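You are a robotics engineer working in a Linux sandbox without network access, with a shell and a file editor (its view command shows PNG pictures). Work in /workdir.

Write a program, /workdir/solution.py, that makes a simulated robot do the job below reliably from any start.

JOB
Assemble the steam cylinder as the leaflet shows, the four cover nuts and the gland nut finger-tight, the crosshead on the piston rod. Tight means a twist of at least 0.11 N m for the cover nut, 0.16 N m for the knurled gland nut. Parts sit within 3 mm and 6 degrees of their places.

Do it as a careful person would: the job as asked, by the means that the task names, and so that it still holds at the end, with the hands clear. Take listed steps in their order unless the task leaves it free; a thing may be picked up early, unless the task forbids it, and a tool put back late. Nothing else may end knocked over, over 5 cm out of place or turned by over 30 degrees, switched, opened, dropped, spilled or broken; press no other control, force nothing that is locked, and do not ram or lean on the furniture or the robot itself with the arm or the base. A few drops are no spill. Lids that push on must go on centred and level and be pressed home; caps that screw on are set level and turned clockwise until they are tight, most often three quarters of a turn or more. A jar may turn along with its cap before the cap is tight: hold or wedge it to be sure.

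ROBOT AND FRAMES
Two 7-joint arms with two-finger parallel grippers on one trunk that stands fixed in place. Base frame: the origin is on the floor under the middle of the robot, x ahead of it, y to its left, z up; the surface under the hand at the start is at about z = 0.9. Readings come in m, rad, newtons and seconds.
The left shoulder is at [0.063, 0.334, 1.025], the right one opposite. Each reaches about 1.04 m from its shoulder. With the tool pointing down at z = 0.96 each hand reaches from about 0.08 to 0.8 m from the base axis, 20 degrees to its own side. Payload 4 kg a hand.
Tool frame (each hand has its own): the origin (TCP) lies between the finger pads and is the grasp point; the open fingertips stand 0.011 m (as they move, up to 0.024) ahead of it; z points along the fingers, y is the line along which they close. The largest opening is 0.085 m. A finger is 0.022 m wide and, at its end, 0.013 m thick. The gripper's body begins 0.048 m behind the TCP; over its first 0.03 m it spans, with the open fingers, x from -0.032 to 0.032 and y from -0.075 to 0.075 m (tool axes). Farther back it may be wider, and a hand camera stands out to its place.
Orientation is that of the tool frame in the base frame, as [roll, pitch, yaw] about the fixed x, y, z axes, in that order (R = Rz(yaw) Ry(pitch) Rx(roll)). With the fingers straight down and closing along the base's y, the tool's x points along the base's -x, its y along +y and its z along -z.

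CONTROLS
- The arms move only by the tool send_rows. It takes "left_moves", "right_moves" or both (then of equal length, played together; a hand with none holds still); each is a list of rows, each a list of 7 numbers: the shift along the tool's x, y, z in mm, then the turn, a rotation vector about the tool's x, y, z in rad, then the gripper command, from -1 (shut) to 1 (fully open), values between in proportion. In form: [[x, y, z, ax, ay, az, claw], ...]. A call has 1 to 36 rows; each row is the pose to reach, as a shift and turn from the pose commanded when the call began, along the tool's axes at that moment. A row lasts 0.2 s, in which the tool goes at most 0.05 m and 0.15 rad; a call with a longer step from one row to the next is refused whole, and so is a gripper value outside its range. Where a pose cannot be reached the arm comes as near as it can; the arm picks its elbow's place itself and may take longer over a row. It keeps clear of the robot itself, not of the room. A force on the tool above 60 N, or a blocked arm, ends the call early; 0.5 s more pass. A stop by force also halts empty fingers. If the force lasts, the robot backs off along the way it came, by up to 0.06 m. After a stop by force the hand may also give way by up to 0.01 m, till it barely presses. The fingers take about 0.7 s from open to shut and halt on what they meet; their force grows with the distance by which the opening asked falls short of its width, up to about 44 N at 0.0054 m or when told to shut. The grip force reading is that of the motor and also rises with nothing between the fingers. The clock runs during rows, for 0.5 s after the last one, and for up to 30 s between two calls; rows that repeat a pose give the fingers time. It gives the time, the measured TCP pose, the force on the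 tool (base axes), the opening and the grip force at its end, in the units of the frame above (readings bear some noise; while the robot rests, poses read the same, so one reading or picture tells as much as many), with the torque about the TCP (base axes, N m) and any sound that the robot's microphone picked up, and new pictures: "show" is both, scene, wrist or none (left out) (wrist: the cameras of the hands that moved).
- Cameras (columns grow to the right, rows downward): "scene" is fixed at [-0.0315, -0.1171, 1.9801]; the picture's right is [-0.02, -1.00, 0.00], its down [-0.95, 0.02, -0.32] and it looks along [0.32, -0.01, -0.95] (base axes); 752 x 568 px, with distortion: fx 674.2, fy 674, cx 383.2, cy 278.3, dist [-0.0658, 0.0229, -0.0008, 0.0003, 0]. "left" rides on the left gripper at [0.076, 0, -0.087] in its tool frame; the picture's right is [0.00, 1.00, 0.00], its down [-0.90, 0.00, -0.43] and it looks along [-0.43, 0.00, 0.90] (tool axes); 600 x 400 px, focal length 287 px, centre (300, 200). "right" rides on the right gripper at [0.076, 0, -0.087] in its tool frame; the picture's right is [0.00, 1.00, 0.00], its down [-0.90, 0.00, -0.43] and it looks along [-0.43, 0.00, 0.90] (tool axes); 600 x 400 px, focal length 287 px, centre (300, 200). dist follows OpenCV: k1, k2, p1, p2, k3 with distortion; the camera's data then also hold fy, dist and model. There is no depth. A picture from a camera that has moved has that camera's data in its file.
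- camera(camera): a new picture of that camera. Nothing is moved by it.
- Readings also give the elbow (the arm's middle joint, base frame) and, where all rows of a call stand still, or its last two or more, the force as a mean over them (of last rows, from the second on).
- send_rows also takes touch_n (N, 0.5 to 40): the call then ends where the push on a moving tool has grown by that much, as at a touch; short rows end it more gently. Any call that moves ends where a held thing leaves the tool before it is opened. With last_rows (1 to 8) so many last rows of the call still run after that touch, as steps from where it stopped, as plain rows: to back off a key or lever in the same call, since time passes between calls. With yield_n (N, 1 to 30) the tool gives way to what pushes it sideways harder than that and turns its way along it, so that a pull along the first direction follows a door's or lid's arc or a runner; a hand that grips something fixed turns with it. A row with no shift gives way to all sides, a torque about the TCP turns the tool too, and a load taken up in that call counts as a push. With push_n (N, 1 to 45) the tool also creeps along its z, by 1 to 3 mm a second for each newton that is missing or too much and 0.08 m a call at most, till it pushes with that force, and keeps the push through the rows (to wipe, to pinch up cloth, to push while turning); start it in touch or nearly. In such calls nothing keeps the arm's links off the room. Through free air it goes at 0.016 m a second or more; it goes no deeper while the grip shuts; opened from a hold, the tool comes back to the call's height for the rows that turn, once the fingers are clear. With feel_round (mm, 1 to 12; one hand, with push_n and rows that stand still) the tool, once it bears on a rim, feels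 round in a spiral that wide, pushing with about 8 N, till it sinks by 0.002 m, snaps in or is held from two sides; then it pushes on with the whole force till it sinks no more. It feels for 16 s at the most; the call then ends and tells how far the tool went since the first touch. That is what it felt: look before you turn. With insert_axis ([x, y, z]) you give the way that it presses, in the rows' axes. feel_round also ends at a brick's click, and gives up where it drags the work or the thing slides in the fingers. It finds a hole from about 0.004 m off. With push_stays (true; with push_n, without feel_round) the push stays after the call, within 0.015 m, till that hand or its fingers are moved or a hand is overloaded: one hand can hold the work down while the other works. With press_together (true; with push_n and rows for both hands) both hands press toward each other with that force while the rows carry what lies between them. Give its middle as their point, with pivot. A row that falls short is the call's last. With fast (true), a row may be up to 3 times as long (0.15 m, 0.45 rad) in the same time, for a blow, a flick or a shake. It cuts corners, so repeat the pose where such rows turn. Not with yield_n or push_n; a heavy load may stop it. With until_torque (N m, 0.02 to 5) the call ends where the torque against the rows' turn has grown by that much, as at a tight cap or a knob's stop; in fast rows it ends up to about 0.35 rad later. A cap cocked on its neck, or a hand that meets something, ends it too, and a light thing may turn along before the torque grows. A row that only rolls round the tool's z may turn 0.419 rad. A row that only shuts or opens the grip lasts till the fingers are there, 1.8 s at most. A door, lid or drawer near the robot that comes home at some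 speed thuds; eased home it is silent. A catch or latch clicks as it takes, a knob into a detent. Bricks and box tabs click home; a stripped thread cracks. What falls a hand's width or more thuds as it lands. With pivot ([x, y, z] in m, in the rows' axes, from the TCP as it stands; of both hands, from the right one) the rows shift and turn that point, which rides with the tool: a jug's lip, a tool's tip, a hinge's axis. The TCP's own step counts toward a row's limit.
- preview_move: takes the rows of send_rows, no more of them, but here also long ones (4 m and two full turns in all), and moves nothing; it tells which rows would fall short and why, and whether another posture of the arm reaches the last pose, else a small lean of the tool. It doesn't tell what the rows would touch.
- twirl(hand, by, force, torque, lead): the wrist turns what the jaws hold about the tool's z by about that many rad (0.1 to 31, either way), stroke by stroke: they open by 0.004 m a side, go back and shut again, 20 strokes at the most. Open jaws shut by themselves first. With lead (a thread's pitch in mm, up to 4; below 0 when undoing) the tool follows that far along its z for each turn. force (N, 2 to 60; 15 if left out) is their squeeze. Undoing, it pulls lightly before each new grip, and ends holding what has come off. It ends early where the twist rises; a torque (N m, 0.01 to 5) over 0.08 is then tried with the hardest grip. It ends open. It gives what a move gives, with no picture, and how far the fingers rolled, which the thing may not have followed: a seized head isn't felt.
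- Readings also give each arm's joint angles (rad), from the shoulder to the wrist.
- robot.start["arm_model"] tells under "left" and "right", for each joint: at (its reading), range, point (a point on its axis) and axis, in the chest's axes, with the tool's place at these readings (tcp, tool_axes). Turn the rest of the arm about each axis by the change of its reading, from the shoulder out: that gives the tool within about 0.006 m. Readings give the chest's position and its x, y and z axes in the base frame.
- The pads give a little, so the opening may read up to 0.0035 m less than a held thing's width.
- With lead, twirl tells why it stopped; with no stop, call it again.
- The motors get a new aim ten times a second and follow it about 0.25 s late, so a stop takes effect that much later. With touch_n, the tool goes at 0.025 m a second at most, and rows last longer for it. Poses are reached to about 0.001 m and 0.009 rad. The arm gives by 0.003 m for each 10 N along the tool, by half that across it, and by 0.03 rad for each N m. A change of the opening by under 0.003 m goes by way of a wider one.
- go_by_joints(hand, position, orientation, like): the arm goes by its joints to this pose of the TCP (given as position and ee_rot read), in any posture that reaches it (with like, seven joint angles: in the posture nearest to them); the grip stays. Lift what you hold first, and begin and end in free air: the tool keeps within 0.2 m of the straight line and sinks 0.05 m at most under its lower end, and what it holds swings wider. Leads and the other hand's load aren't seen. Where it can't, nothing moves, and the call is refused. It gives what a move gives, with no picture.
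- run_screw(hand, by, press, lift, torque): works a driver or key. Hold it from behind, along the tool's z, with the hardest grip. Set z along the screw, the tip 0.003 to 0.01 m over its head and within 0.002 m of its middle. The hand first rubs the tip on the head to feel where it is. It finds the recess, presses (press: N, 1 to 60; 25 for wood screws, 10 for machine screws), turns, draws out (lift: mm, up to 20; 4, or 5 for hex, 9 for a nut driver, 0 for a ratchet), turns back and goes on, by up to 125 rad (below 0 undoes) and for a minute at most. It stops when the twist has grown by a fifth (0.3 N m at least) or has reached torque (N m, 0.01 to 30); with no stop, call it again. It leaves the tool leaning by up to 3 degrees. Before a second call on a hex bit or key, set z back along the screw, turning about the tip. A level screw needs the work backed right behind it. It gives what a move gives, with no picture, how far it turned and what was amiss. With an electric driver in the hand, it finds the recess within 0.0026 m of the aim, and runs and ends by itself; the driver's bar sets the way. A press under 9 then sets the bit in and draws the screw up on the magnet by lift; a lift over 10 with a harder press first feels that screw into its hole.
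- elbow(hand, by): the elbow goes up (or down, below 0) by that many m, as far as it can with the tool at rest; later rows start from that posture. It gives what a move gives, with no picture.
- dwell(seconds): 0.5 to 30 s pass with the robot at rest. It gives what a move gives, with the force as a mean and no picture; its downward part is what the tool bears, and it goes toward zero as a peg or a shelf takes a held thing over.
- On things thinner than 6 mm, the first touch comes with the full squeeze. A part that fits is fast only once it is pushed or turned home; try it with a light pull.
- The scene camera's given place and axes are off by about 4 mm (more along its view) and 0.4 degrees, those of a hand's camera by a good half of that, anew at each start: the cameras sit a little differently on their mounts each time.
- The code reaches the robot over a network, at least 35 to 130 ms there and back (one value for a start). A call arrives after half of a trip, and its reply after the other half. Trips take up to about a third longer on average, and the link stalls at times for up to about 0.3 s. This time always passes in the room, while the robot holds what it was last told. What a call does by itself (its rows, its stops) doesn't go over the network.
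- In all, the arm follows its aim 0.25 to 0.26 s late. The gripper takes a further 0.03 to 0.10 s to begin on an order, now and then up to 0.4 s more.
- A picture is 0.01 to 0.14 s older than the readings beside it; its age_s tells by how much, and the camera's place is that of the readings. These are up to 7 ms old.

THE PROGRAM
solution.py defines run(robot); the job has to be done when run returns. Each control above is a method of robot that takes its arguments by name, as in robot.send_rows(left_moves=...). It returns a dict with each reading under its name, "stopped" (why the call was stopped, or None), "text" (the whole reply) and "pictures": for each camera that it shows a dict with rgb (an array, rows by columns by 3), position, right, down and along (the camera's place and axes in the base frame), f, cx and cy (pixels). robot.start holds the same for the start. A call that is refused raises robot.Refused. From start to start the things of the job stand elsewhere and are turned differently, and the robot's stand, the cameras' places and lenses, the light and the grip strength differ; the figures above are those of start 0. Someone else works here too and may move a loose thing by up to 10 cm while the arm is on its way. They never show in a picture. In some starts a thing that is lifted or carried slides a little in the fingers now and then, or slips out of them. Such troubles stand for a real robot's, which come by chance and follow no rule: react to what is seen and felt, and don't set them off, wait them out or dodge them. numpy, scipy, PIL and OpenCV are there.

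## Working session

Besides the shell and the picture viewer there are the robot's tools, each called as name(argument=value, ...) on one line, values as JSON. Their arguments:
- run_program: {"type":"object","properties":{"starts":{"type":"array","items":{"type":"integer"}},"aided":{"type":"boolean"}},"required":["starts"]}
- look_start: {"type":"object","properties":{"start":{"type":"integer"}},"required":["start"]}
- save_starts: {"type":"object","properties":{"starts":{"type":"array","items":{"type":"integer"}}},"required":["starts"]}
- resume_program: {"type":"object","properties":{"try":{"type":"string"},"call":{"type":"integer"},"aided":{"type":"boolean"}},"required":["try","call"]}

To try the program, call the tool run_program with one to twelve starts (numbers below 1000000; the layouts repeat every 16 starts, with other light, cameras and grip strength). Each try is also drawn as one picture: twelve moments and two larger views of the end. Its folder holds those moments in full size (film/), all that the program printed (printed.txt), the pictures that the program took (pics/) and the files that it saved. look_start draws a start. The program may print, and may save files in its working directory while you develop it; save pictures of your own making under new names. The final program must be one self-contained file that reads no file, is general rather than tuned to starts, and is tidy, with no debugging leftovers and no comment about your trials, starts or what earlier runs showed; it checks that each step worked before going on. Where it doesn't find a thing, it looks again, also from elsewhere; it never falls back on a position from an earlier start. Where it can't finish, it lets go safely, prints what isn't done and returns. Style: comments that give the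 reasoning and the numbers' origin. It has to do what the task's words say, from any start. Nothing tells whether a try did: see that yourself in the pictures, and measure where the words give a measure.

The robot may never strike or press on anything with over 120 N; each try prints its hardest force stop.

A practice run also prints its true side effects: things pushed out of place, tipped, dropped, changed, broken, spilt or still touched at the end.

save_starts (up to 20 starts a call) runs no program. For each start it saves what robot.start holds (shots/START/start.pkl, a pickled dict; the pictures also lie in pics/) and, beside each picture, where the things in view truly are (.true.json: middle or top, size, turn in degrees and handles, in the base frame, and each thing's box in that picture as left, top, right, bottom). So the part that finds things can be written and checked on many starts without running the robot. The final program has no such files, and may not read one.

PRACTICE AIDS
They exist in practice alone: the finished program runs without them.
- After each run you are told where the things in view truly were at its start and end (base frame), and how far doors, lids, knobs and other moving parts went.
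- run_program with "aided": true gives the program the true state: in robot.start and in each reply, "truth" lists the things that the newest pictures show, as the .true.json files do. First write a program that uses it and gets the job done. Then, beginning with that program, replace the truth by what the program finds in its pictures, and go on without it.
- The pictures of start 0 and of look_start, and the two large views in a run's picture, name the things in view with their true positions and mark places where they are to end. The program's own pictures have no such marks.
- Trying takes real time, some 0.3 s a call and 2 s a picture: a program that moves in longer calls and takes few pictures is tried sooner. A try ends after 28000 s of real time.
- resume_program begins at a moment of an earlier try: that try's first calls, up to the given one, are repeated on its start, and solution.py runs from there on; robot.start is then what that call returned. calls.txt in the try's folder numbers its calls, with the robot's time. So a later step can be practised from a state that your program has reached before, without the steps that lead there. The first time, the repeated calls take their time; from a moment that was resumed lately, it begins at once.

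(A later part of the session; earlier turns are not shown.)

```bash
mkdir -p /workdir/dev && cd /workdir && cat > dev/lib0.py <<'EOF'
import numpy as np, cv2, pickle, time, os
from scipy.spatial.transform import Rotation as Rot
np.set_printoptions(precision=4, suppress=True, linewidth=200)
DOWN = np.diag([-1.0, 1.0, -1.0])
def rz(a): return Rot.from_rotvec([0,0,a]).as_matrix()
def ry(a): return Rot.from_rotvec([0,a,0]).as_matrix()
def rx(a): return Rot.from_rotvec([a,0,0]).as_matrix()
def down(yaw=0.0): return rz(yaw) @ DOWN
CAM_P = np.array([0.076,0,-0.087]); CAM_A=np.array([-0.4305,0,0.9026])
SHOTS=[]
class Arm:
    def __init__(s, robot, side):
        s.robot=robot; s.side=side; s.take(robot.start); s.sync(); s.claw=float(np.clip(s.w/0.0425-1,-1,1))
        if robot.start[side+'_grip_force']>5: s.claw=-1.0
    def take(s,r):
        s.r=r; h=s.side
        s.p=np.array(r[h+'_position']); s.R=Rot.from_euler('xyz',r[h+'_ee_rot']).as_matrix()
        s.f=np.array(r[h+'_force']); s.t=np.array(r[h+'_torque']); s.w=r[h+'_gripper_width']; s.g=r[h+'_grip_force']; s.q=np.array(r[h+'_joint angles'])
    def sync(s): s.cp=s.p.copy(); s.cR=s.R.copy()
    def rows(s, way, step=0.04, turn=0.12):
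        out=[]; p,R=s.cp,s.cR
        for (p1,R1,c) in way:
            rv=Rot.from_matrix(R.T@R1).as_rotvec()
            n=max(1,int(np.ceil(max(np.linalg.norm(p1-p)/step,np.linalg.norm(rv)/turn)-1e-6)))
            for i in range(1,n+1):
                out.append((p+(p1-p)*i/n, R@Rot.from_rotvec(rv*i/n).as_matrix(), c))
            p,R=p1,R1
        return out
    def send(s, poses, **kw):
        while poses:
            part,poses=poses[:36],poses[36:]
            rows=[[*map(float,s.cR.T@(p-s.cp)*1000),*map(float,Rot.from_matrix(s.cR.T@R).as_rotvec()),float(c)] for p,R,c in part]
            k=dict(kw)
            if poses: k.pop('show',None)
            r=s.robot.send_rows(**{s.side+'_moves':rows},**k)
            s.take(r); s.cp,s.cR,s.claw=part[-1][0].copy(),part[-1][1].copy(),part[-1][2]
            if r['stopped']:
                print('STOP',r['stopped']); s.sync(); break
        return r
    def go(s,p=None,R=None,claw=None,step=0.04,turn=0.12,hold=0,**kw):
        p=s.cp if p is None else np.array(p,float); R=s.cR if R is None else R; claw=s.claw if claw is None else claw
        return s.send(s.rows([(p,R,claw)]*(1+hold),step,turn),**kw)
    def grip(s,w,hold=0,**kw): return s.go(claw=float(np.clip(w/0.0425-1,-1,1)),hold=hold,**kw)
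    def state(s,tag=''):
        print(f"{tag} t={s.r['time']:.1f} p={s.p} e={(s.p-s.cp)*1000} er={Rot.from_matrix(s.R@s.cR.T).as_rotvec()} f={s.f} tq={s.t} w={s.w} g={s.g} q={s.q}")
    def pic(s,tag=''):
        r=s.robot.camera(camera=s.side); p=dict(r['pictures'][s.side]); p['tag']=tag; p['tcp']=s.p.copy(); p['R']=s.R.copy(); p['w']=s.w; p['truth']=r.get('truth'); p['side']=s.side
        SHOTS.append(p); return p
    def look(s,target,dist,R,tag=''):
        s.go(np.array(target)-R@(CAM_P+CAM_A*dist),R,hold=1); s.state(tag); return s.pic(tag)
def save(): pickle.dump(SHOTS,open('shots.pkl','wb'))
EOF
cat > dev/e1.py <<'EOF'
def run(robot):
    L,R=Arm(robot,'left'),Arm(robot,'right')
    print(os.getcwd(), [k for k in dir(robot) if not k.startswith('_')])
    L.go([0.35,0.35,1.25])
    R.go([0.30,-0.28,1.22])
    Rl=ry(-0.45)@DOWN
    # leaflet face: bottom (0.405,0.9) top (0.555,1.165)
    R.look([0.48,-0.28,1.03],0.30,Rl,'all')
    print(R.r['text'])
    for v in (0.72,0.42,0.15):
        for y in (-0.17,-0.28,-0.39)[::(1 if v!=0.42 else -1)]:
            R.look([0.405+0.155*(v+0.03),y,0.9+0.265*(v+0.03)],0.165,Rl if v>0.2 else ry(-0.3)@DOWN,f'leaf{v}{y}')
    R.go([0.30,-0.35,1.22],DOWN)
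    L.go([0.35,0.2,1.25])
    L.look([0.40,0.11,0.99],0.2,DOWN,'cyl')
    L.look([0.40,0.11,0.99],0.2,ry(0.44)@DOWN,'cyl')
    L.look([0.40,0.11,0.96],0.24,ry(-0.5)@DOWN,'cyl')
    L.go([0.35,0.2,1.15],DOWN)
    L.look([0.308,0.263,0.915],0.17,DOWN,'gasket')
    L.look([0.308,0.263,0.915],0.2,ry(-0.5)@DOWN,'gasket')
    L.go([0.35,0.263,1.1],DOWN)
    L.look([0.509,0.263,0.92],0.17,DOWN,'cover')
    L.look([0.509,0.263,0.92],0.19,ry(-0.5)@DOWN,'cover')
    L.go([0.35,0.3,1.2],DOWN)
    R.go([0.28,-0.2,1.1],DOWN)
    R.look([0.30,-0.17,0.91],0.15,DOWN,'board')
    R.look([0.35,-0.34,0.92],0.16,DOWN,'cross')
    R.look([0.35,-0.34,0.92],0.17,ry(-0.5)@DOWN,'cross')
    save()
EOF
cat dev/lib0.py dev/e1.py > solution.py
```

```text
(no output)
```

run_program(starts=[0], aided=true)

```text
start 0: the program ran to its end; ended at 59 s after 48 calls; force stops 0; side effects: none; picture: runs/002_start0/film.png
truly, at the start (base frame, m): piston with rod middle [0.52, -0.01, 0.972], turned 79.0 degrees; copper gasket middle [0.308, 0.263, 0.915], turned -93.0 degrees; back cover middle [0.509, 0.263, 0.922], turned 39.0 degrees; neck bush middle [0.303, -0.117, 0.912], turned 125.0 degrees; packing ring middle [0.529, 0.057, 0.904], turned 37.0 degrees; packing ring middle [0.423, 0.0, 0.911], turned 14.0 degrees; crosshead middle [0.36, -0.299, 0.927], turned -66.0 degrees; cover nut middle [0.28, 0.039, 0.904], turned 175.0 degrees; cover nut middle [0.287, -0.216, 0.912], turned -142.0 degrees; cover nut middle [0.276, -0.452, 0.904], turned 173.0 degrees; cover nut middle [0.269, 0.114, 0.904], turned 29.0 degrees; knurled gland nut middle [0.335, -0.395, 0.908], turned 69.0 degrees; cylinder leaflet middle [0.502, -0.28, 1.033], turned -90.0 degrees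; ink pad middle [0.686, -0.09, 0.908], turned -90.0 degrees; job card middle [0.686, 0.08, 0.9], turned -84.0 degrees; steel parts dish middle [0.726, 0.25, 0.921], turned -90.0 degrees
truly, at the end (base frame, m): piston with rod middle [0.52, -0.01, 0.972], turned 79.0 degrees; copper gasket middle [0.308, 0.263, 0.915], turned -93.0 degrees; back cover middle [0.509, 0.263, 0.922], turned 39.0 degrees; neck bush middle [0.303, -0.117, 0.912], turned 125.0 degrees; packing ring middle [0.529, 0.057, 0.904], turned 37.0 degrees; packing ring middle [0.423, 0.0, 0.911], turned 14.0 degrees; crosshead middle [0.36, -0.299, 0.927], turned -66.0 degrees; cover nut middle [0.28, 0.039, 0.904], turned 175.0 degrees; cover nut middle [0.287, -0.216, 0.912], turned -142.0 degrees; cover nut middle [0.276, -0.452, 0.904], turned 173.0 degrees; cover nut middle [0.269, 0.114, 0.904], turned 29.0 degrees; knurled gland nut middle [0.335, -0.395, 0.908], turned 69.0 degrees; cylinder leaflet middle [0.502, -0.28, 1.033], turned -90.0 degrees; second fitting bench drawer middle [0.417, -0.223, 0.777], slid to 0.0 (shut 0.0, open 0.445); chip brush middle [0.386, -0.66, 0.908], turned 5.0 degrees; vice jaw middle [0.211, 0.52, 0.97], slid to 0.0 (shut 0.0, open 0.08)
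truly, parts that move: vice jaw slides from 0 (shut) to 80 (open) mm: 0 at the start, 0 to 0 on the way, 0 at the end; vice screw bar turns from 0 (shut) to 200 (open) degrees: 0 at the start, 0 to 0 on the way, 0 at the end; second fitting bench drawer slides from 0 (shut) to 445 (open) mm: 0 at the start, 0 to 0 on the way, 0 at the end; left fitting bench drawer slides from 0 (shut) to 445 (open) mm: 0 at the start, 0 to 0 on the way, 0 at the end
=[ 1.709  0.14   1.33   1.988 -0.028  0.841  2.754]
leaf0.15-0.28 t=21.8 p=[ 0.4183 -0.281   1.0082] e=[-1.0444 -1.     -0.131 ] er=[ 0.0034 -0.001  -0.0025] f=[-0.3  0.7 -1.1] tq=[ 0.   -0.02  0.03] w=0.0849 g=0.0 q=[ 1.613 -0.209  1.267  2.087  0.387  0.86   2.599]
leaf0.15-0.39 t=23.4 p=[ 0.4197 -0.3903  1.0071] e=[ 0.3556 -0.3    -1.231 ] er=[ 0.0034 -0.001  -0.0025] f=[-0.5 -0.1  0.4] tq=[-0.02  0.02 -0.04] w=0.0849 g=0.0 q=[ 1.47  -0.428  1.306  2.082  0.565  0.932  2.724]
cyl t=28.9 p=[0.3905 0.1079 1.0839] e=[ 0.6  -2.1   0.38] er=[0.0016 0.     0.0004] f=[ 0.1 -0.1 -1.3] tq=[-0.01  0.01  0.03] w=0.0855 g=0.0 q=[-0.202  0.424 -1.194  1.475  0.393  1.508  2.155]
cyl t=30.7 p=[0.4308 0.1096 1.0787] e=[ 0.1041 -0.4    -0.2144] er=[-0.0004  0.     -0.0004] f=[ 0.5 -0.4  0.1] tq=[ 0.02  0.   -0.04] w=0.0855 g=0.0 q=[-0.016  0.789 -1.077  1.005  0.333  1.951  2.232]
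cyl t=33.4 p=[0.3148 0.1102 1.0625] e=[0.9206 0.2    1.8421] er=[-0.0032  0.001   0.0039] f=[ 0.5 -0.4 -0.6] tq=[ 0.01 -0.01  0.02] w=0.0855 g=0.1 q=[-0.356 -0.337 -1.068  2.021  0.044  0.908  2.374]
gasket t=37.0 p=[0.3109 0.2617 0.9813] e=[ 0.085 -1.3   -0.142] er=[-0.0036  0.002  -0.0036] f=[0.2 0.1 0.3] tq=[-0.02  0.    0.03] w=0.0855 g=0.1 q=[-0.393 -0.021 -0.628  2.1   -0.017  1.058  2.916]
gasket t=39.0 p=[0.2547 0.2637 0.993 ] e=[0.3995 0.7    0.7707] er=[-0.0049 -0.003  -0.0011] f=[ 0.  -0.2  0.4] tq=[-0.01  0.03  0.02] w=0.0855 g=0.1 q=[-0.084 -0.627 -0.367  2.492 -0.126  0.756  2.941]
cover t=42.7 p=[0.5117 0.2664 0.9858] e=[-0.115  3.4   -0.642] er=[ 0.0004 -0.002   0.0036] f=[-0.1  0.9 -0.1] tq=[-0.01 -0.01  0.01] w=0.0855 g=0.0 q=[ 0.063  0.405 -0.108  1.548  0.047  1.189  2.958]
cover t=44.7 p=[0.4632 0.2634 0.9907] e=[-0.2058  0.4    -0.6722] er=[-0.0032 -0.002  -0.0013] f=[-0.1  0.9 -0.8] tq=[-0.01  0.   -0.01] w=0.0855 g=0.1 q=[ 0.129  0.021 -0.12   2.173  0.264  0.471  2.688]
board t=50.2 p=[ 0.3128 -0.1702  0.9578] e=[ 1.375 -0.2   -0.59 ] er=[-0.0016 -0.002  -0.0026] f=[0.1 0.7 0.4] tq=[-0.02  0.01  0.  ] w=0.0849 g=0.1 q=[ 1.237  0.096  0.74   2.093 -0.075  0.979  2.683]
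cross t=56.4 p=[ 0.3575 -0.3417  0.9772] e=[ 0.38  -1.7   -0.216] er=[ 0.0004 -0.004  -0.0006] f=[-0.3 -0.5  0.2] tq=[0.03 0.   0.02] w=0.0849 g=0.1 q=[-1.196  0.518 -1.616  2.011  0.557  1.211  2.499]
cross t=58.4 p=[ 0.3206 -0.34    0.98  ] e=[-0.0164  0.      0.3421] er=[-0.0049  0.001  -0.0023] f=[0.4 0.  0.2] tq=[ 0.    0.02 -0.02] w=0.0849 g=0.1 q=[-1.936  0.578 -2.403  2.48   0.876  0.82   2.142]
```

```bash
cd /workdir && ls runs/002_start0 runs/002_start0/* | head -70; head -c 2500 runs/002_start0/printed.txt; head -8 runs/002_start0/calls.txt | cut -c1-250
```

```text
runs/002_start0/calls.txt
runs/002_start0/film.png
runs/002_start0/printed.txt
runs/002_start0/shots.pkl
runs/002_start0/solution.py

runs/002_start0:
calls.txt
film
film.png
pics
printed.txt
shots.pkl
solution.py

runs/002_start0/film:
00_0s.png
01_6s.png
02_11s.png
03_17s.png
04_23s.png
05_29s.png
06_29s.png
07_35s.png
08_41s.png
09_47s.png
10_56s.png
11_59s.png

runs/002_start0/pics:
000_left.json
000_left.png
000_right.json
000_right.png
000_scene.json
000_scene.png
005_right.json
005_right.png
007_right.json
007_right.png
010_right.json
010_right.png
012_right.json
012_right.png
014_right.json
014_right.png
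017_right.json
017_right.png
019_right.json
019_right.png
021_right.json
021_right.png
023_right.json
023_right.png
026_right.json
026_right.png
031_left.json
031_left.png
033_left.json
033_left.png
035_left.json
035_left.png
039_left.json
039_left.png
041_left.json
041_left.png
045_left.json
045_left.png
047_left.json
047_left.png
/workdir/runs/002_start0 ['Refused', 'start']
all t=8.1 p=[ 0.3516 -0.2791  1.1717] e=[-0.6033  0.9    -0.6658] er=[-0.0014 -0.002   0.0029] f=[ 0.2 -0.1  0.9] tq=[ 0.01 -0.02 -0.04] w=0.0849 g=0.0 q=[ 1.602 -0.56   0.548  1.845  0.679  1.552  2.117]
time: 8.1
left_position: [0.3483, 0.3502, 1.2489]
left_ee_rot: [-3.142, 0.0, -3.141]
left_force: [0.7, 0.4, -0.3]
left_torque: [-0.03, 0.0, 0.02]
left_gripper_width: 0.0855
left_grip_force: 0.0
left_joint angles: [-1.388, 0.136, -1.527, 1.187, 0.147, 1.946, 3.056]
left_elbow: [0.058, 0.3801, 1.4427]
right_position: [0.3516, -0.2791, 1.1717]
right_ee_rot: [-3.14, 0.452, -3.138]
right_force: [0.2, -0.1, 0.9]
right_torque: [0.01, -0.02, -0.04]
right_gripper_width: 0.0849
right_grip_force: 0.0
right_joint angles: [1.602, -0.56, 0.548, 1.845, 0.679, 1.552, 2.117]
right_elbow: [0.0737, -0.5529, 1.3815]
right joints allow a turn about the tool's z of: [6.283, -1.396]
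chest position: [0.0001, 0.0001, 1.0247]
chest axes: [[1.0, 0.0, 0.0], [0.0, 1.0, 0.0], [0.0, 0.0, 1.0]]
leaf0.72-0.17 t=10.5 p=[ 0.5005 -0.1692  1.1558] e=[ 1.714   0.8    -0.8745] er=[-0.0014 -0.002   0.0009] f=[-0.2 -0.1  0.3] tq=[0.01 0.   0.03] w=0.0849 g=0.0 q=[ 2.391 -0.23   1.669  1.557  0.539  1.229  2.365]
leaf0.72-0.28 t=12.3 p=[ 0.4983 -0.2814  1.1551] e=[-0.486  -1.4    -1.5745] er=[-0.0004 -0.002   0.0014] f=[-0.9 -0.1 -0.3] tq=[ 0.03 -0.02 -0.01] w=0.0849 g=0.0 q=[ 1.852 -0.367  1.248  1.653  0.614  1.241  2.492]
leaf0.72-0.39 t=13.9 p=[ 0.4996 -0.3914  1.1569] e=[ 0.814  -1.4     0.2255] er=[-0.0004 -0.002   0.0014] f=[ 0.4  0.2 -0.4] tq=[-0.01 -0.03 -0.01] w=0.0849 g=0.0 q=[ 1.67  -0.538  1.18   1.639  0.705  1.306  2.656]
leaf0.42-0.39 t=15.5 p=[ 0.4508 -0.3887  1.0774] e=[-1.486   1.3     0.2255] er=[-0.0014 -0.002   0.0009] f=[ 0.1 -0.6  0.7] tq=[-0.03  0.01 -0.01] w=0.0849 g=0.1 q=[ 1.499 -0.588  1.068  1.972  0.771  1.114  2.517]
leaf0.42-0.28 t=17.1 p=[ 0.451  -0.2799  1.0791] e=[-1.286   0.1     1.9255] er=[-0.0014 -0.002   0.0009] f=[-0.2 -0.6  0.1] tq=[ 0.02  0.01 -0.03] w=0.0849 g=0.0 q=[ 1.644 -0.375  1.066  1.972  0.66   1.033  2.346]
leaf0.42-0.17 t=18.6 p=[ 0.4536 -0.1696  1.0785] e=[1.314  0.4    1.3255] er=[-0.0014 -0.002   0.0009] f=[-0.1 -0.6 -0.1] tq=[0.01 0.01 0.  ] w=0.0849 g=0.0 q=[ 1.906 -0.08   1.299  1.878  0.407  0.939  2.365]
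leaf0.15-0.17 t=20.2 p=[ 0.4201 -0.17    1.0085] e=[0.7556 0.     0.169 ] er=[ 0.0015 -0.001  -0.0031] f=[0.4 0.6 0.4] tq=[-0.01  0.02 -0.01] w=0.0849 g=0.2 q=[ 1.709  0.14   1.33   1.988 1 5.4 s send_rows
2 6.5 s send_rows
3 8.1 s send_rows
4 8.3 s camera
5 10.5 s send_rows
6 10.6 s camera
7 12.3 s send_rows
8 12.4 s camera
```

```bash
cd /workdir && cat > dev/mont.py <<'EOF'
import sys,pickle,cv2,numpy as np
# usage: mont.py run out idx(comma) cols scale [rot] [crop x0,y0,x1,y1]
run,out,idx,cols,sc=sys.argv[1:6]
S=pickle.load(open(f'{run}/shots.pkl','rb'))
ids=range(len(S)) if idx=='all' else [int(i) for i in idx.split(',')]
ims=[]
for i in ids:
    im=S[i]['rgb'][:,:,::-1].copy()
    if len(sys.argv)>7:
        x0,y0,x1,y1=map(int,sys.argv[7].split(',')); im=im[y0:y1,x0:x1]
    if len(sys.argv)>6 and sys.argv[6]=='1': im=im[::-1,::-1]
    im=cv2.resize(im,None,fx=float(sc),fy=float(sc),interpolation=cv2.INTER_CUBIC if float(sc)>=1 else cv2.INTER_AREA)
    cv2.putText(im,f"{i} {S[i].get('tag','')}",(5,15),0,0.5,(0,0,255),1)
    ims.append(im)
cols=int(cols)
while len(ims)%cols: ims.append(np.zeros_like(ims[0]))
cv2.imwrite(out,np.vstack([np.hstack(ims[i:i+cols]) for i in range(0,len(ims),cols)]))
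EOF
python3 dev/mont.py runs/002_start0 v/a.png 1,3,6,4 2 1.35 1 0,0,600,330;python3 dev/mont.py runs/002_start0 v/b.png 7,9 1 2 1 0,0,600,300
```

```text
(no output)
```

View /workdir/v/a.png

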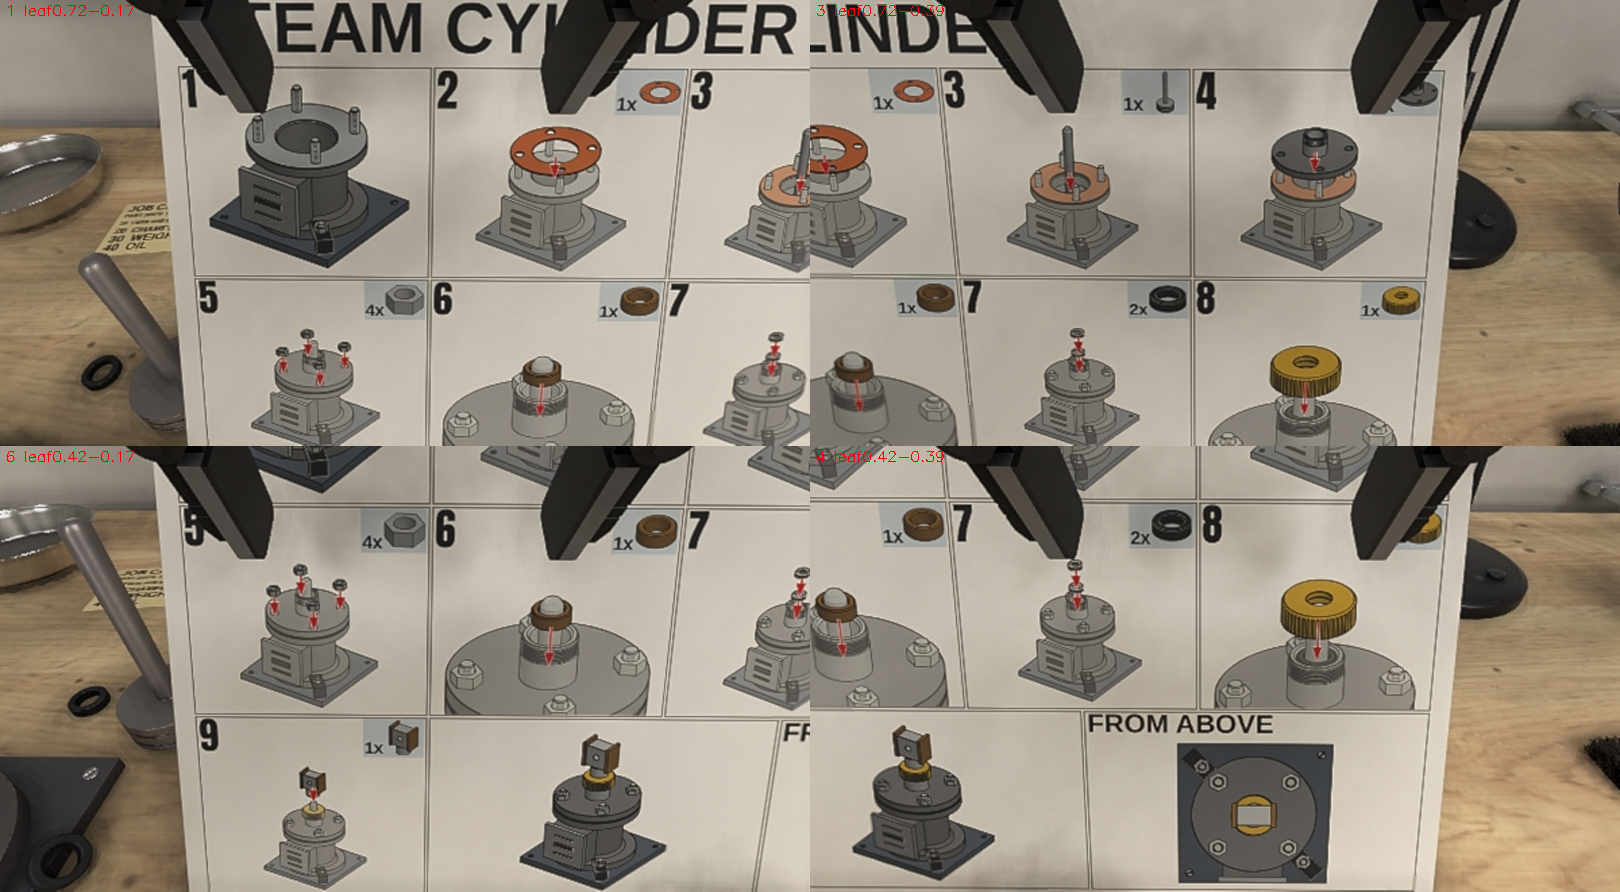

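View /workdir/v/b.png

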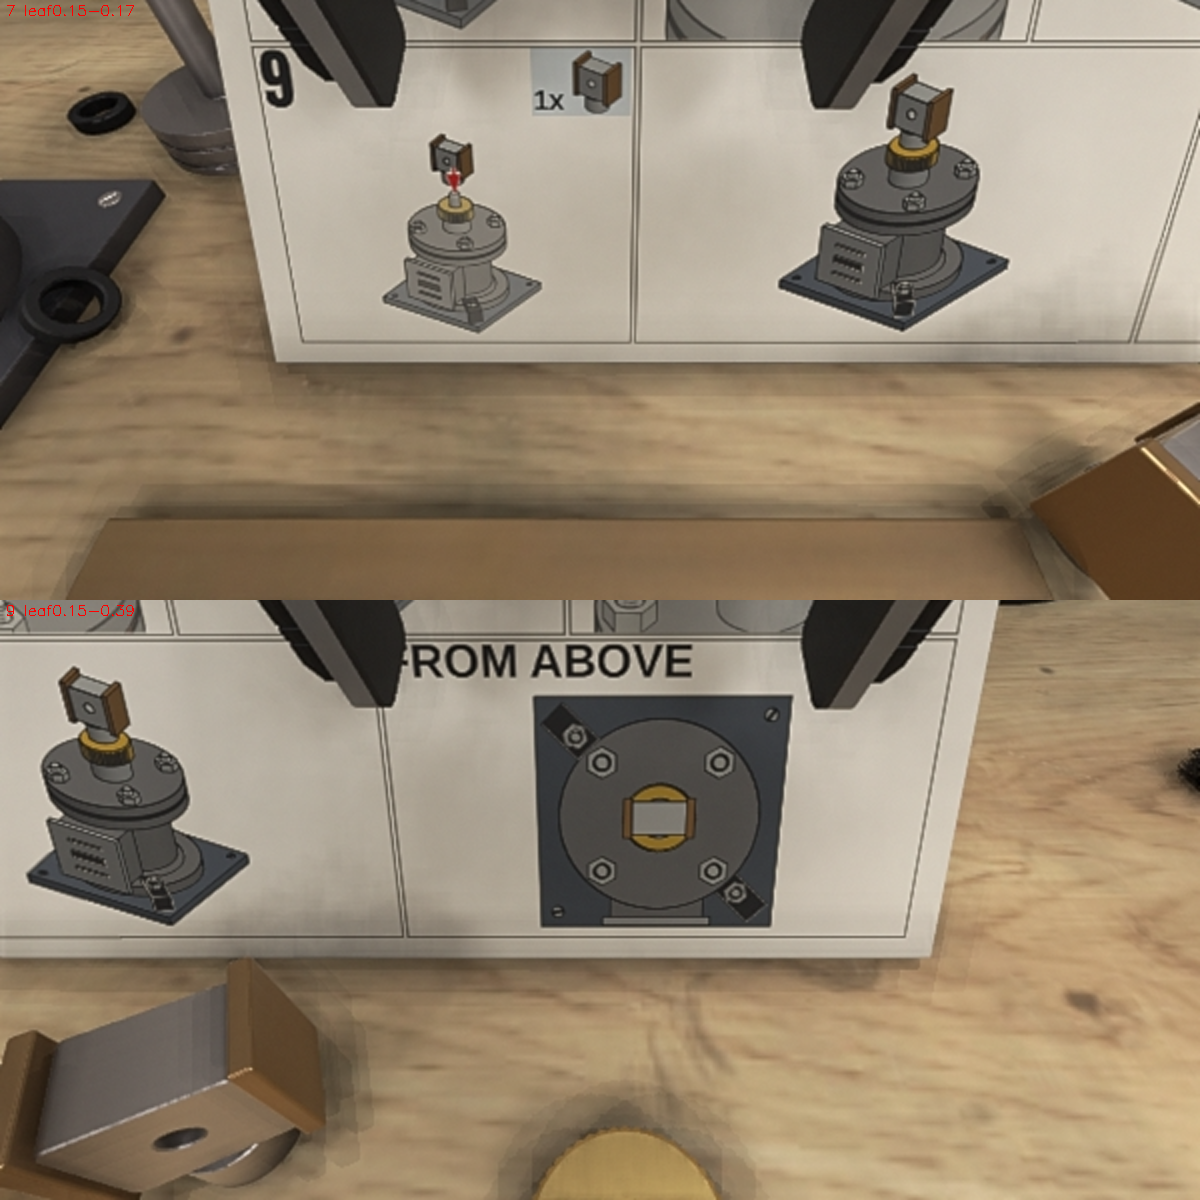

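```bash
cd /workdir && python3 dev/mont.py runs/002_start0 v/a.png 10,11,12,13,14,15 2 1.25 0 0,0,600,330;python3 dev/mont.py runs/002_start0 v/b.png 16,17,18,19 2 1.25 0 0,0,600,330
```

```text
(no output)
```

View /workdir/v/a.png

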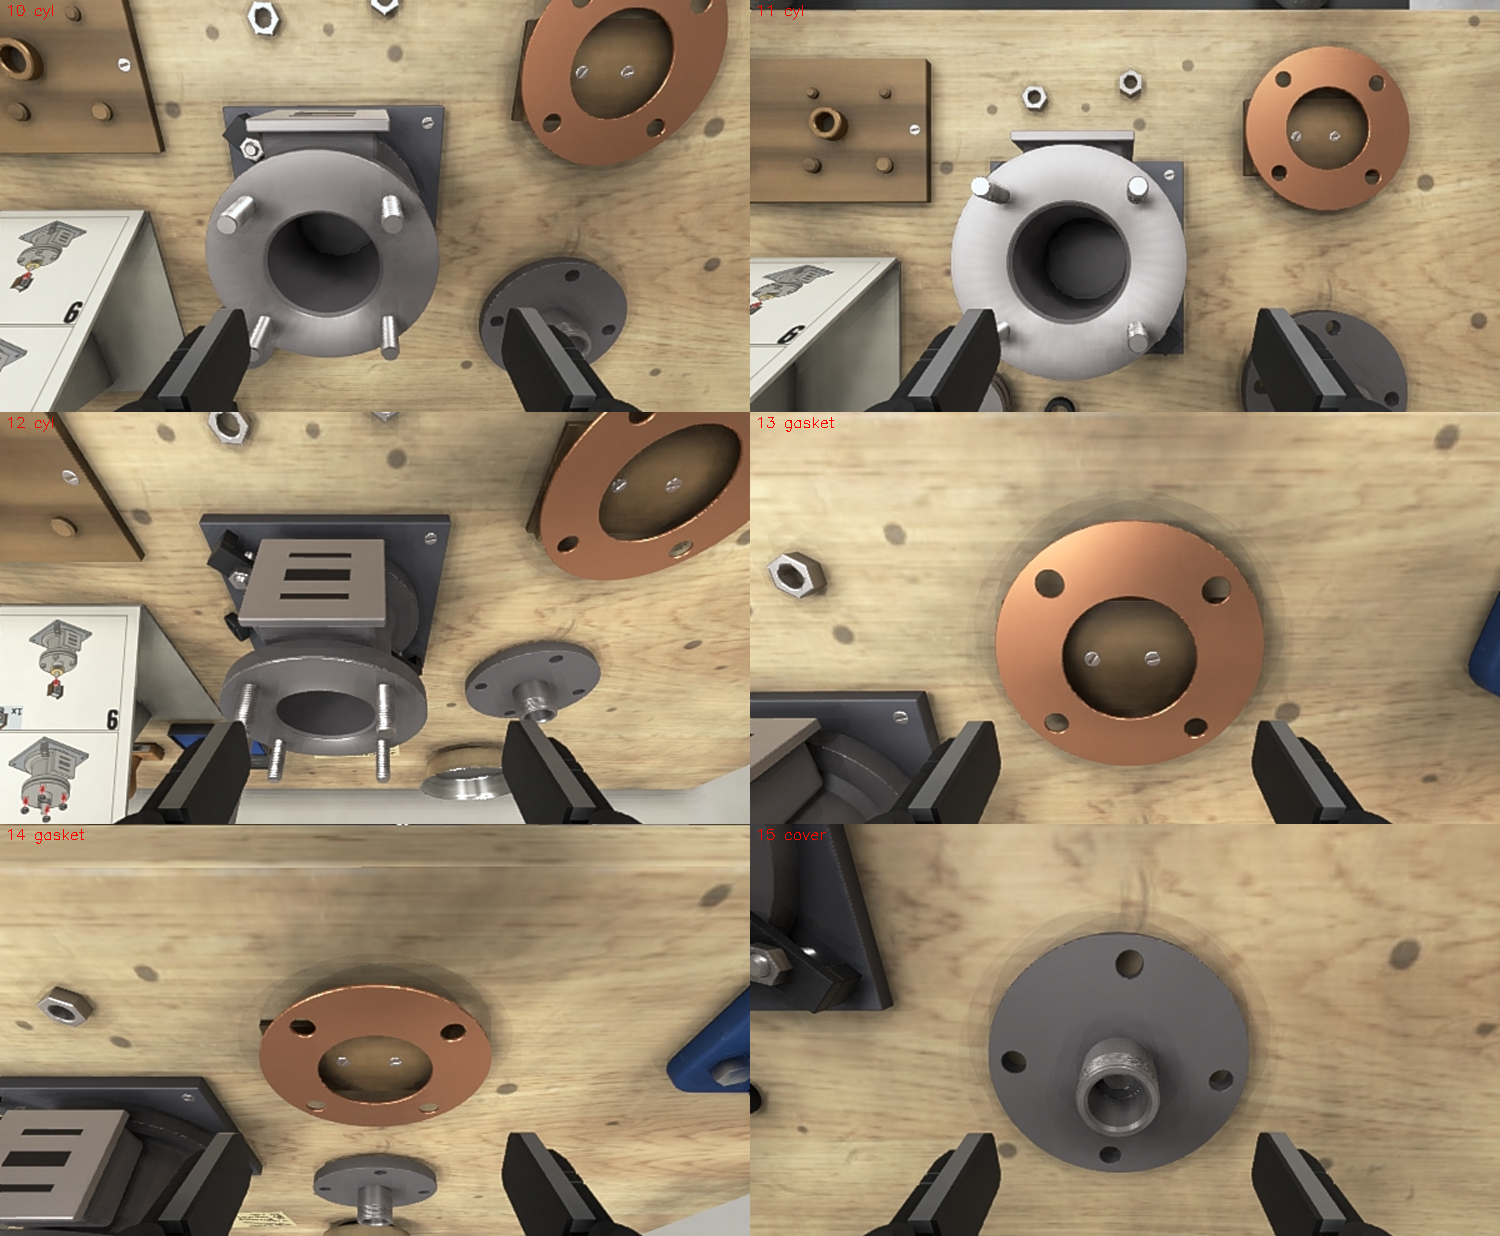

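View /workdir/v/b.png

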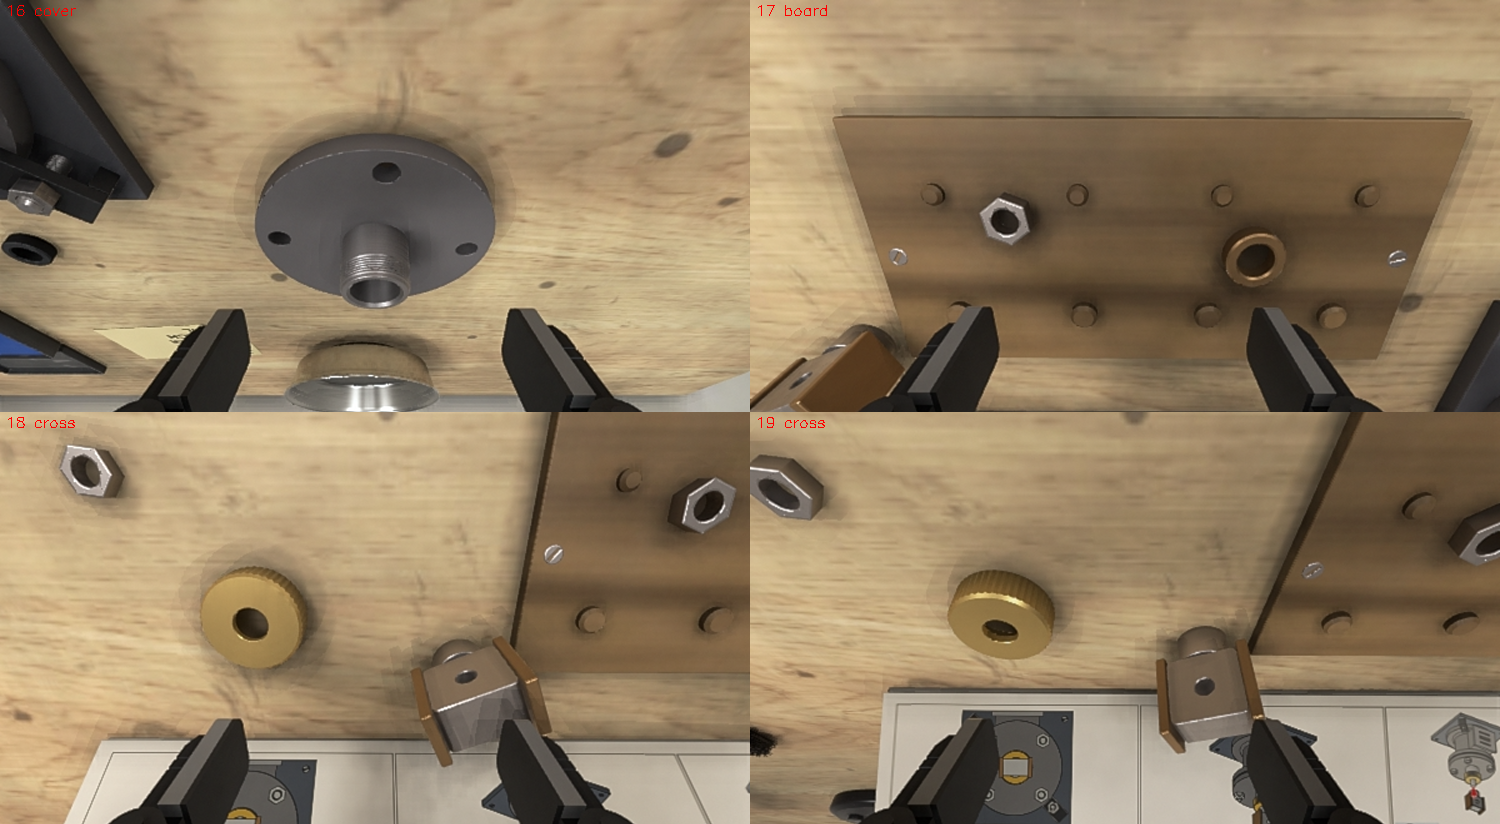

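```bash
cd /workdir && cat > dev/e2.py <<'EOF'
def run(robot):
    L,R=Arm(robot,'left'),Arm(robot,'right')
    R.go([0.25,-0.45,1.25])
    L.go([0.40,0.25,1.2])
    T=[0.40,0.33,0.9]
    for yaw,tilt,d in [(0,0,0.33),(0,0.45,0.3),(0.8,0,0.28),(1.57,0,0.33),(1.57,0.45,0.28),(2.3,0,0.28),(3.0,0,0.33),(3.0,0.45,0.28)]:
        L.look(T,d,rz(yaw)@ry(tilt)@DOWN,f'cal {yaw} {tilt}')
    L.go([0.40,0.25,1.18],down(3.0))
    C=[0.40,0.10,0.99]
    for yaw,tilt,d in [(3.0,0.2,0.22),(2.3,0.1,0.22),(1.57,0.0,0.22),(0.8,0,0.22),(0,0,0.22),(0,0.44,0.2),(-0.7,0,0.22),(-1.3,-0.3,0.24)]:
        L.look(C,d,rz(yaw)@ry(tilt)@DOWN,f'cyl {yaw} {tilt}')
        print(L.r['text'].split('right_position')[0][-100:])
    L.go([0.36,0.3,1.15],down(0))
    L.look([0.308,0.263,0.91],0.22,ry(-0.7)@DOWN,'gasket')
    L.go([0.36,0.3,1.15],down(0))
    L.go([0.31,0.35,1.15],down(-1.3))
    L.look([0.308,0.263,0.91],0.2,rz(-1.4)@ry(-0.7)@DOWN,'gasket')
    L.go([0.36,0.3,1.15],down(0))
    L.look([0.52,-0.01,0.98],0.25,rz(-0.9)@ry(-0.3)@DOWN,'piston')
    save()
EOF
cat dev/lib0.py dev/e2.py > solution.py
```

```text
(no output)
```

run_program(starts=[0], aided=true)

```text
start 0: the program ran to its end; ended at 59 s after 45 calls; force stops 0; side effects: none; picture: runs/003_start0/film.png
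truly, at the start (base frame, m): piston with rod middle [0.52, -0.01, 0.972], turned 79.0 degrees; copper gasket middle [0.308, 0.263, 0.915], turned -93.0 degrees; back cover middle [0.509, 0.263, 0.922], turned 39.0 degrees; neck bush middle [0.303, -0.117, 0.912], turned 125.0 degrees; packing ring middle [0.529, 0.057, 0.904], turned 37.0 degrees; packing ring middle [0.423, 0.0, 0.911], turned 14.0 degrees; crosshead middle [0.36, -0.299, 0.927], turned -66.0 degrees; cover nut middle [0.28, 0.039, 0.904], turned 175.0 degrees; cover nut middle [0.287, -0.216, 0.912], turned -142.0 degrees; cover nut middle [0.276, -0.452, 0.904], turned 173.0 degrees; cover nut middle [0.269, 0.114, 0.904], turned 29.0 degrees; knurled gland nut middle [0.335, -0.395, 0.908], turned 69.0 degrees; cylinder leaflet middle [0.502, -0.28, 1.033], turned -90.0 degrees; ink pad middle [0.686, -0.09, 0.908], turned -90.0 degrees; job card middle [0.686, 0.08, 0.9], turned -84.0 degrees; steel parts dish middle [0.726, 0.25, 0.921], turned -90.0 degrees
truly, at the end (base frame, m): piston with rod middle [0.52, -0.01, 0.972], turned 79.0 degrees; copper gasket middle [0.308, 0.263, 0.915], turned -93.0 degrees; back cover middle [0.509, 0.263, 0.922], turned 39.0 degrees; neck bush middle [0.303, -0.117, 0.912], turned 125.0 degrees; packing ring middle [0.529, 0.057, 0.904], turned 37.0 degrees; packing ring middle [0.423, 0.0, 0.911], turned 14.0 degrees; crosshead middle [0.36, -0.299, 0.927], turned -66.0 degrees; cover nut middle [0.28, 0.039, 0.904], turned 175.0 degrees; cover nut middle [0.287, -0.216, 0.912], turned -142.0 degrees; cover nut middle [0.276, -0.452, 0.904], turned 173.0 degrees; cover nut middle [0.269, 0.114, 0.904], turned 29.0 degrees; knurled gland nut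 middle [0.335, -0.395, 0.908], turned 69.0 degrees; job card middle [0.686, 0.08, 0.9], turned -84.0 degrees; ink pad middle [0.686, -0.09, 0.908], turned -90.0 degrees; cylinder leaflet middle [0.502, -0.28, 1.033], turned -90.0 degrees; steel parts dish middle [0.726, 0.25, 0.921], turned -90.0 degrees
truly, parts that move: vice jaw slides from 0 (shut) to 80 (open) mm: 0 at the start, 0 to 0 on the way, 0 at the end; left fitting bench drawer slides from 0 (shut) to 445 (open) mm: 0 at the start, 0 to 0 on the way, 0 at the end; vice screw bar turns from 0 (shut) to 200 (open) degrees: 0 at the start, 0 to 0 on the way, 0 at the end
2 ] er=[-0.     -0.0026 -0.0004] f=[ 0.3  0.9 -0.1] tq=[-0.02 -0.04 -0.01] w=0.0855 g=0.0 q=[ 2.904 -0.559  1.695  1.41   0.555  1.641  0.431]
oint angles: [2.904, -0.559, 1.695, 1.41, 0.555, 1.641, 0.431]
left_elbow: [0.2764, 0.3687, 1.3856]

cyl 0.8 0 t=33.4 p=[0.3872 0.0861 1.1021] e=[ 0.2354 -0.4783  0.528 ] er=[-0.0025  0.0003 -0.0024] f=[-0.4 -0.4  0.5] tq=[-0.02  0.01  0.02] w=0.0855 g=0.0 q=[ 2.876 -0.684  1.456  1.449  0.689  1.737  1.028]
int angles: [2.876, -0.684, 1.456, 1.449, 0.689, 1.737, 1.028]
left_elbow: [0.3122, 0.3875, 1.3538]

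cyl 0 0 t=35.8 p=[0.3818 0.1    1.1011] e=[ 0.51   0.    -0.472] er=[-0.0036 -0.      0.0006] f=[-0.1 -0.1  0.5] tq=[-0.02 -0.02  0.01] w=0.0855 g=0.0 q=[ 2.826 -0.702  1.389  1.489  0.7    1.747  1.801]
joint angles: [2.826, -0.702, 1.389, 1.489, 0.7, 1.747, 1.801]
left_elbow: [0.3187, 0.4015, 1.3517]

cyl 0 0.44 t=37.6 p=[0.431  0.0988 1.0788] e=[ 0.3041 -1.2    -0.1144] er=[-0.0014  0.001   0.0023] f=[-0.2 -0.1 -0.4] tq=[ 0.01 -0.01  0.  ] w=0.0855 g=0.0 q=[ 3.037 -0.949  1.641  1.033  0.583  2.042  2.011]
int angles: [3.037, -0.949, 1.641, 1.033, 0.583, 2.042, 2.011]
left_elbow: [0.3997, 0.3537, 1.2764]

cyl -0.7 0 t=40.0 p=[0.3855 0.1123 1.1015] e=[-0.1898  0.2467 -0.072 ] er=[-0.0001 -0.0026  0.0004] f=[ 0.1  0.8 -0.6] tq=[0.   0.03 0.  ] w=0.0855 g=0.0 q=[ 2.786 -0.698  1.377  1.499  0.698  1.749  2.524]
int angles: [2.786, -0.698, 1.377, 1.499, 0.698, 1.749, 2.524]
left_elbow: [0.3148, 0.4128, 1.3514]

cyl -1.3 -0.3 t=42.2 p=[0.3825 0.1619 1.1054] e=[-0.2714 -0.1592 -0.3609] er=[-0.0038 -0.0014 -0.0005] f=[-0.2  0.4 -0.1] tq=[0.02 0.02 0.01] w=0.0855 g=0.1 q=[ 2.461 -0.949  0.913  1.742  0.819  1.672  3.002]
int angles: [2.461, -0.949, 0.913, 1.742, 0.819, 1.672, 3.002]
left_elbow: [0.3318, 0.5358, 1.2736]

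gasket t=47.3 p=[0.2432 0.2701 1.0082] e=[21.3869  7.1    24.9183] er=[ 0.0048  0.107  -0.0022] f=[-0.1  0.3  0.1] tq=[0.04 0.05 0.  ] w=0.0855 g=0.1 q=[ 1.587 -0.592  0.068  2.517  0.667  1.265  1.391]
STOP stopped in row 7 (left hand): the arm was blocked (upper arm on something outside); the commanded pose is now the measured one
gasket t=53.6 p=[0.3474 0.3172 1.0121] e=[0. 0. 0.] er=[0. 0. 0.] f=[0.2 0.1 0.1] tq=[ 0.02 -0.02 -0.01] w=0.0855 g=0.1 q=[ 1.894 -1.335  0.674  2.201  0.883  1.557  2.789]
piston t=58.6 p=[0.4773 0.0451 1.1033] e=[ 1.5502 -0.6622  0.1884] er=[-0.0006 -0.0024  0.0029] f=[-0.5  0.1 -0.2] tq=[0.03 0.02 0.03] w=0.0855 g=0.1 q=[ 2.822 -0.789  1.379  1.45   0.913  1.515  2.749]
```

```bash
cd /workdir; ls runs
```

```text
002_start0
003_start0
```

```bash
cd /workdir && cat > dev/cal.py <<'EOF'
import pickle,sys,numpy as np,cv2,time
from scipy.optimize import least_squares
from scipy.spatial.transform import Rotation as Rot
np.set_printoptions(precision=4, suppress=True, linewidth=200)
def cam(p,x):
    R=np.stack([p['right'],p['down'],p['along']],1); u,_,v=np.linalg.svd(R); R=u@v
    return p['position']+R@x[:3], R@Rot.from_rotvec(x[3:6]).as_matrix(), p['f']*(1+x[6])
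def proj(p,x,P):
    c,R,f=cam(p,x); q=(P-c)@R
    n=q[...,:2]/q[...,2:]
    if len(x)>8: n=n*(1+x[8]*(n**2).sum(-1,keepdims=True))
    return n*f+[p['cx']-0.5,p['cy']-0.5]+(x[9:11] if len(x)>9 else 0)
def back(p,x,uv,z):
    c,R,f=cam(p,x); n=(uv-[p['cx']-0.5,p['cy']-0.5]-(x[9:11] if len(x)>9 else 0))/f
    if len(x)>8:
        n0=n.copy()
        for _ in range(4): n=n0/(1+x[8]*(n**2).sum(-1,keepdims=True))
    d=np.concatenate([n,np.ones_like(n[...,:1])],-1)@R.T
    return c+d*((z-c[2])/d[...,2:])
def calibrate(S,box,nx=8):
    x=np.zeros(nx); res=0.001
    X,Y=np.meshgrid(np.arange(box[0],box[1],res),np.arange(box[2],box[3],res),indexing='ij')
    for it,rad in enumerate((9,3)):
        O=[];V=[]
        for p in S:
            uv=proj(p,x,np.stack([X,Y,np.full_like(X,0.9+x[7])],-1)).astype(np.float32)
            g=np.log(p['rgb'].astype(np.float32).mean(2)+8)
            m=np.ones((400,600),np.uint8); m[235:]=0; m[235:330,205:395]=1
            o=cv2.remap(g,uv,None,cv2.INTER_CUBIC,borderMode=cv2.BORDER_REPLICATE)
            O.append(cv2.GaussianBlur(o,(0,0),1.0)-cv2.GaussianBlur(o,(0,0),4))
            V.append(cv2.erode(cv2.remap(m,uv,None,cv2.INTER_NEAREST),np.ones((41,41),np.uint8),borderValue=0)>0)
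        M=[];h=14
        for i in range(len(S)):
            pts=cv2.goodFeaturesToTrack(np.clip(O[i],-.06,.06),150,0.02,14,mask=V[i].astype(np.uint8),blockSize=15)
            if pts is None: continue
            for b,a in pts[:,0].astype(int):
                for j in range(len(S)):
                    if j==i or not V[j][a,b] or min(a,b)<h+rad or a+h+rad>=X.shape[0] or b+h+rad>=X.shape[1]: continue
                    c=cv2.matchTemplate(O[j][a-h-rad:a+h+rad+1,b-h-rad:b+h+rad+1],O[i][a-h:a+h+1,b-h:b+h+1],cv2.TM_CCOEFF_NORMED)
                    k,l=np.unravel_index(c.argmax(),c.shape)
                    if c[k,l]<0.8 or min(k,l)==0 or max(k,l)==2*rad: continue
                    w=c[k-1:k+2,l-1:l+2]; g=np.array([w[2,1]-w[0,1],w[1,2]-w[1,0]])/2
                    H=np.array([[w[2,1]+w[0,1]-2*w[1,1],(w[2,2]+w[0,0]-w[0,2]-w[2,0])/4],[0,w[1,2]+w[1,0]-2*w[1,1]]]);H[1,0]=H[0,1]
                    if np.linalg.eigvalsh(H).max()>-0.02: continue
                    d=(np.array([k,l])-rad-np.linalg.solve(H,g))*res
                    P=np.array([X[a,b],Y[a,b],0.9+x[7]])
                    M.append((i,j,*proj(S[i],x,P),*proj(S[j],x,P+[*d,0])))
        M=np.array(M)
        def f(x):
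            A=np.zeros((len(M),3));B=A.copy()
            for i,p in enumerate(S):
                m=M[:,0]==i;A[m]=back(p,x,M[m,2:4],0.9+x[7])
                m=M[:,1]==i;B[m]=back(p,x,M[m,4:6],0.9+x[7])
            return (A-B)[:,:2].ravel()*1000
        r=least_squares(f,x,loss='cauchy',f_scale=0.3,x_scale='jac'); x=r.x
        print(len(M),'x',x*1000,'med',np.median(np.abs(r.fun)))
    return x
if __name__=='__main__':
    S=pickle.load(open(sys.argv[1]+'/shots.pkl','rb'))
    box=(0.2,0.8,0.1,0.7)
    t=time.time()
    x=calibrate(S[:8],box); print(time.time()-t)
    calibrate(S[:8],box,11)
    calibrate(S[0:8:2],box);calibrate(S[1:8:2],box);calibrate(S[8:16],(0.2,0.8,-0.2,0.5))
    np.save(sys.argv[1]+'/x.npy',x)
EOF
python3 dev/cal.py runs/003_start0; python3 dev/mont.py runs/003_start0 v/a.png 15,16,17,18 2 1.25 0 0,0,600,330
```

```text
3627 x [-0.3608 -0.0928  2.3061  2.6704  0.1775  3.5463 -0.2194  1.3923] med 0.16695779467923444
3279 x [-0.3757 -0.0606  2.3216  2.7729  0.2237  3.4509 -0.3514  1.3869] med 0.14083371743409123
7.8079283237457275
3627 x [  -0.3362    0.1604    1.1795    0.188     0.2089    3.8375    4.3088    1.2686    6.2592   35.4821 1001.2711] med 0.15816662316744945
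3227 x [ -0.3533   0.1802   1.118    0.3405   0.193    3.6186   3.9145   1.2659   6.0895  12.0724 973.8273] med 0.13525596181437893
708 x [-0.564   0.6985  0.4858  4.3208  1.2222  0.1406 -5.1252  1.9878] med 0.16876674244220569
634 x [-0.5922  0.7095  0.7046  4.3765  1.319  -0.3316 -4.9246  1.9529] med 0.14855204983221793
759 x [-0.2688 -0.4294  3.1896  1.8072 -0.3213  5.1282  3.6668  1.2969] med 0.09103359724189908
687 x [-0.2132 -0.3918  3.2298  1.9354 -0.4814  5.2262  2.7002  1.3134] med 0.07814033064187931
1399 x [-0.3683 -0.087   2.9113  2.773   0.5829  0.6382  0.282   1.7746] med 0.32337944812163566
1145 x [-0.3472  0.0393  3.3287  3.1563  0.5339  0.5704 -0.6555  1.7909] med 0.23504836831340914
```

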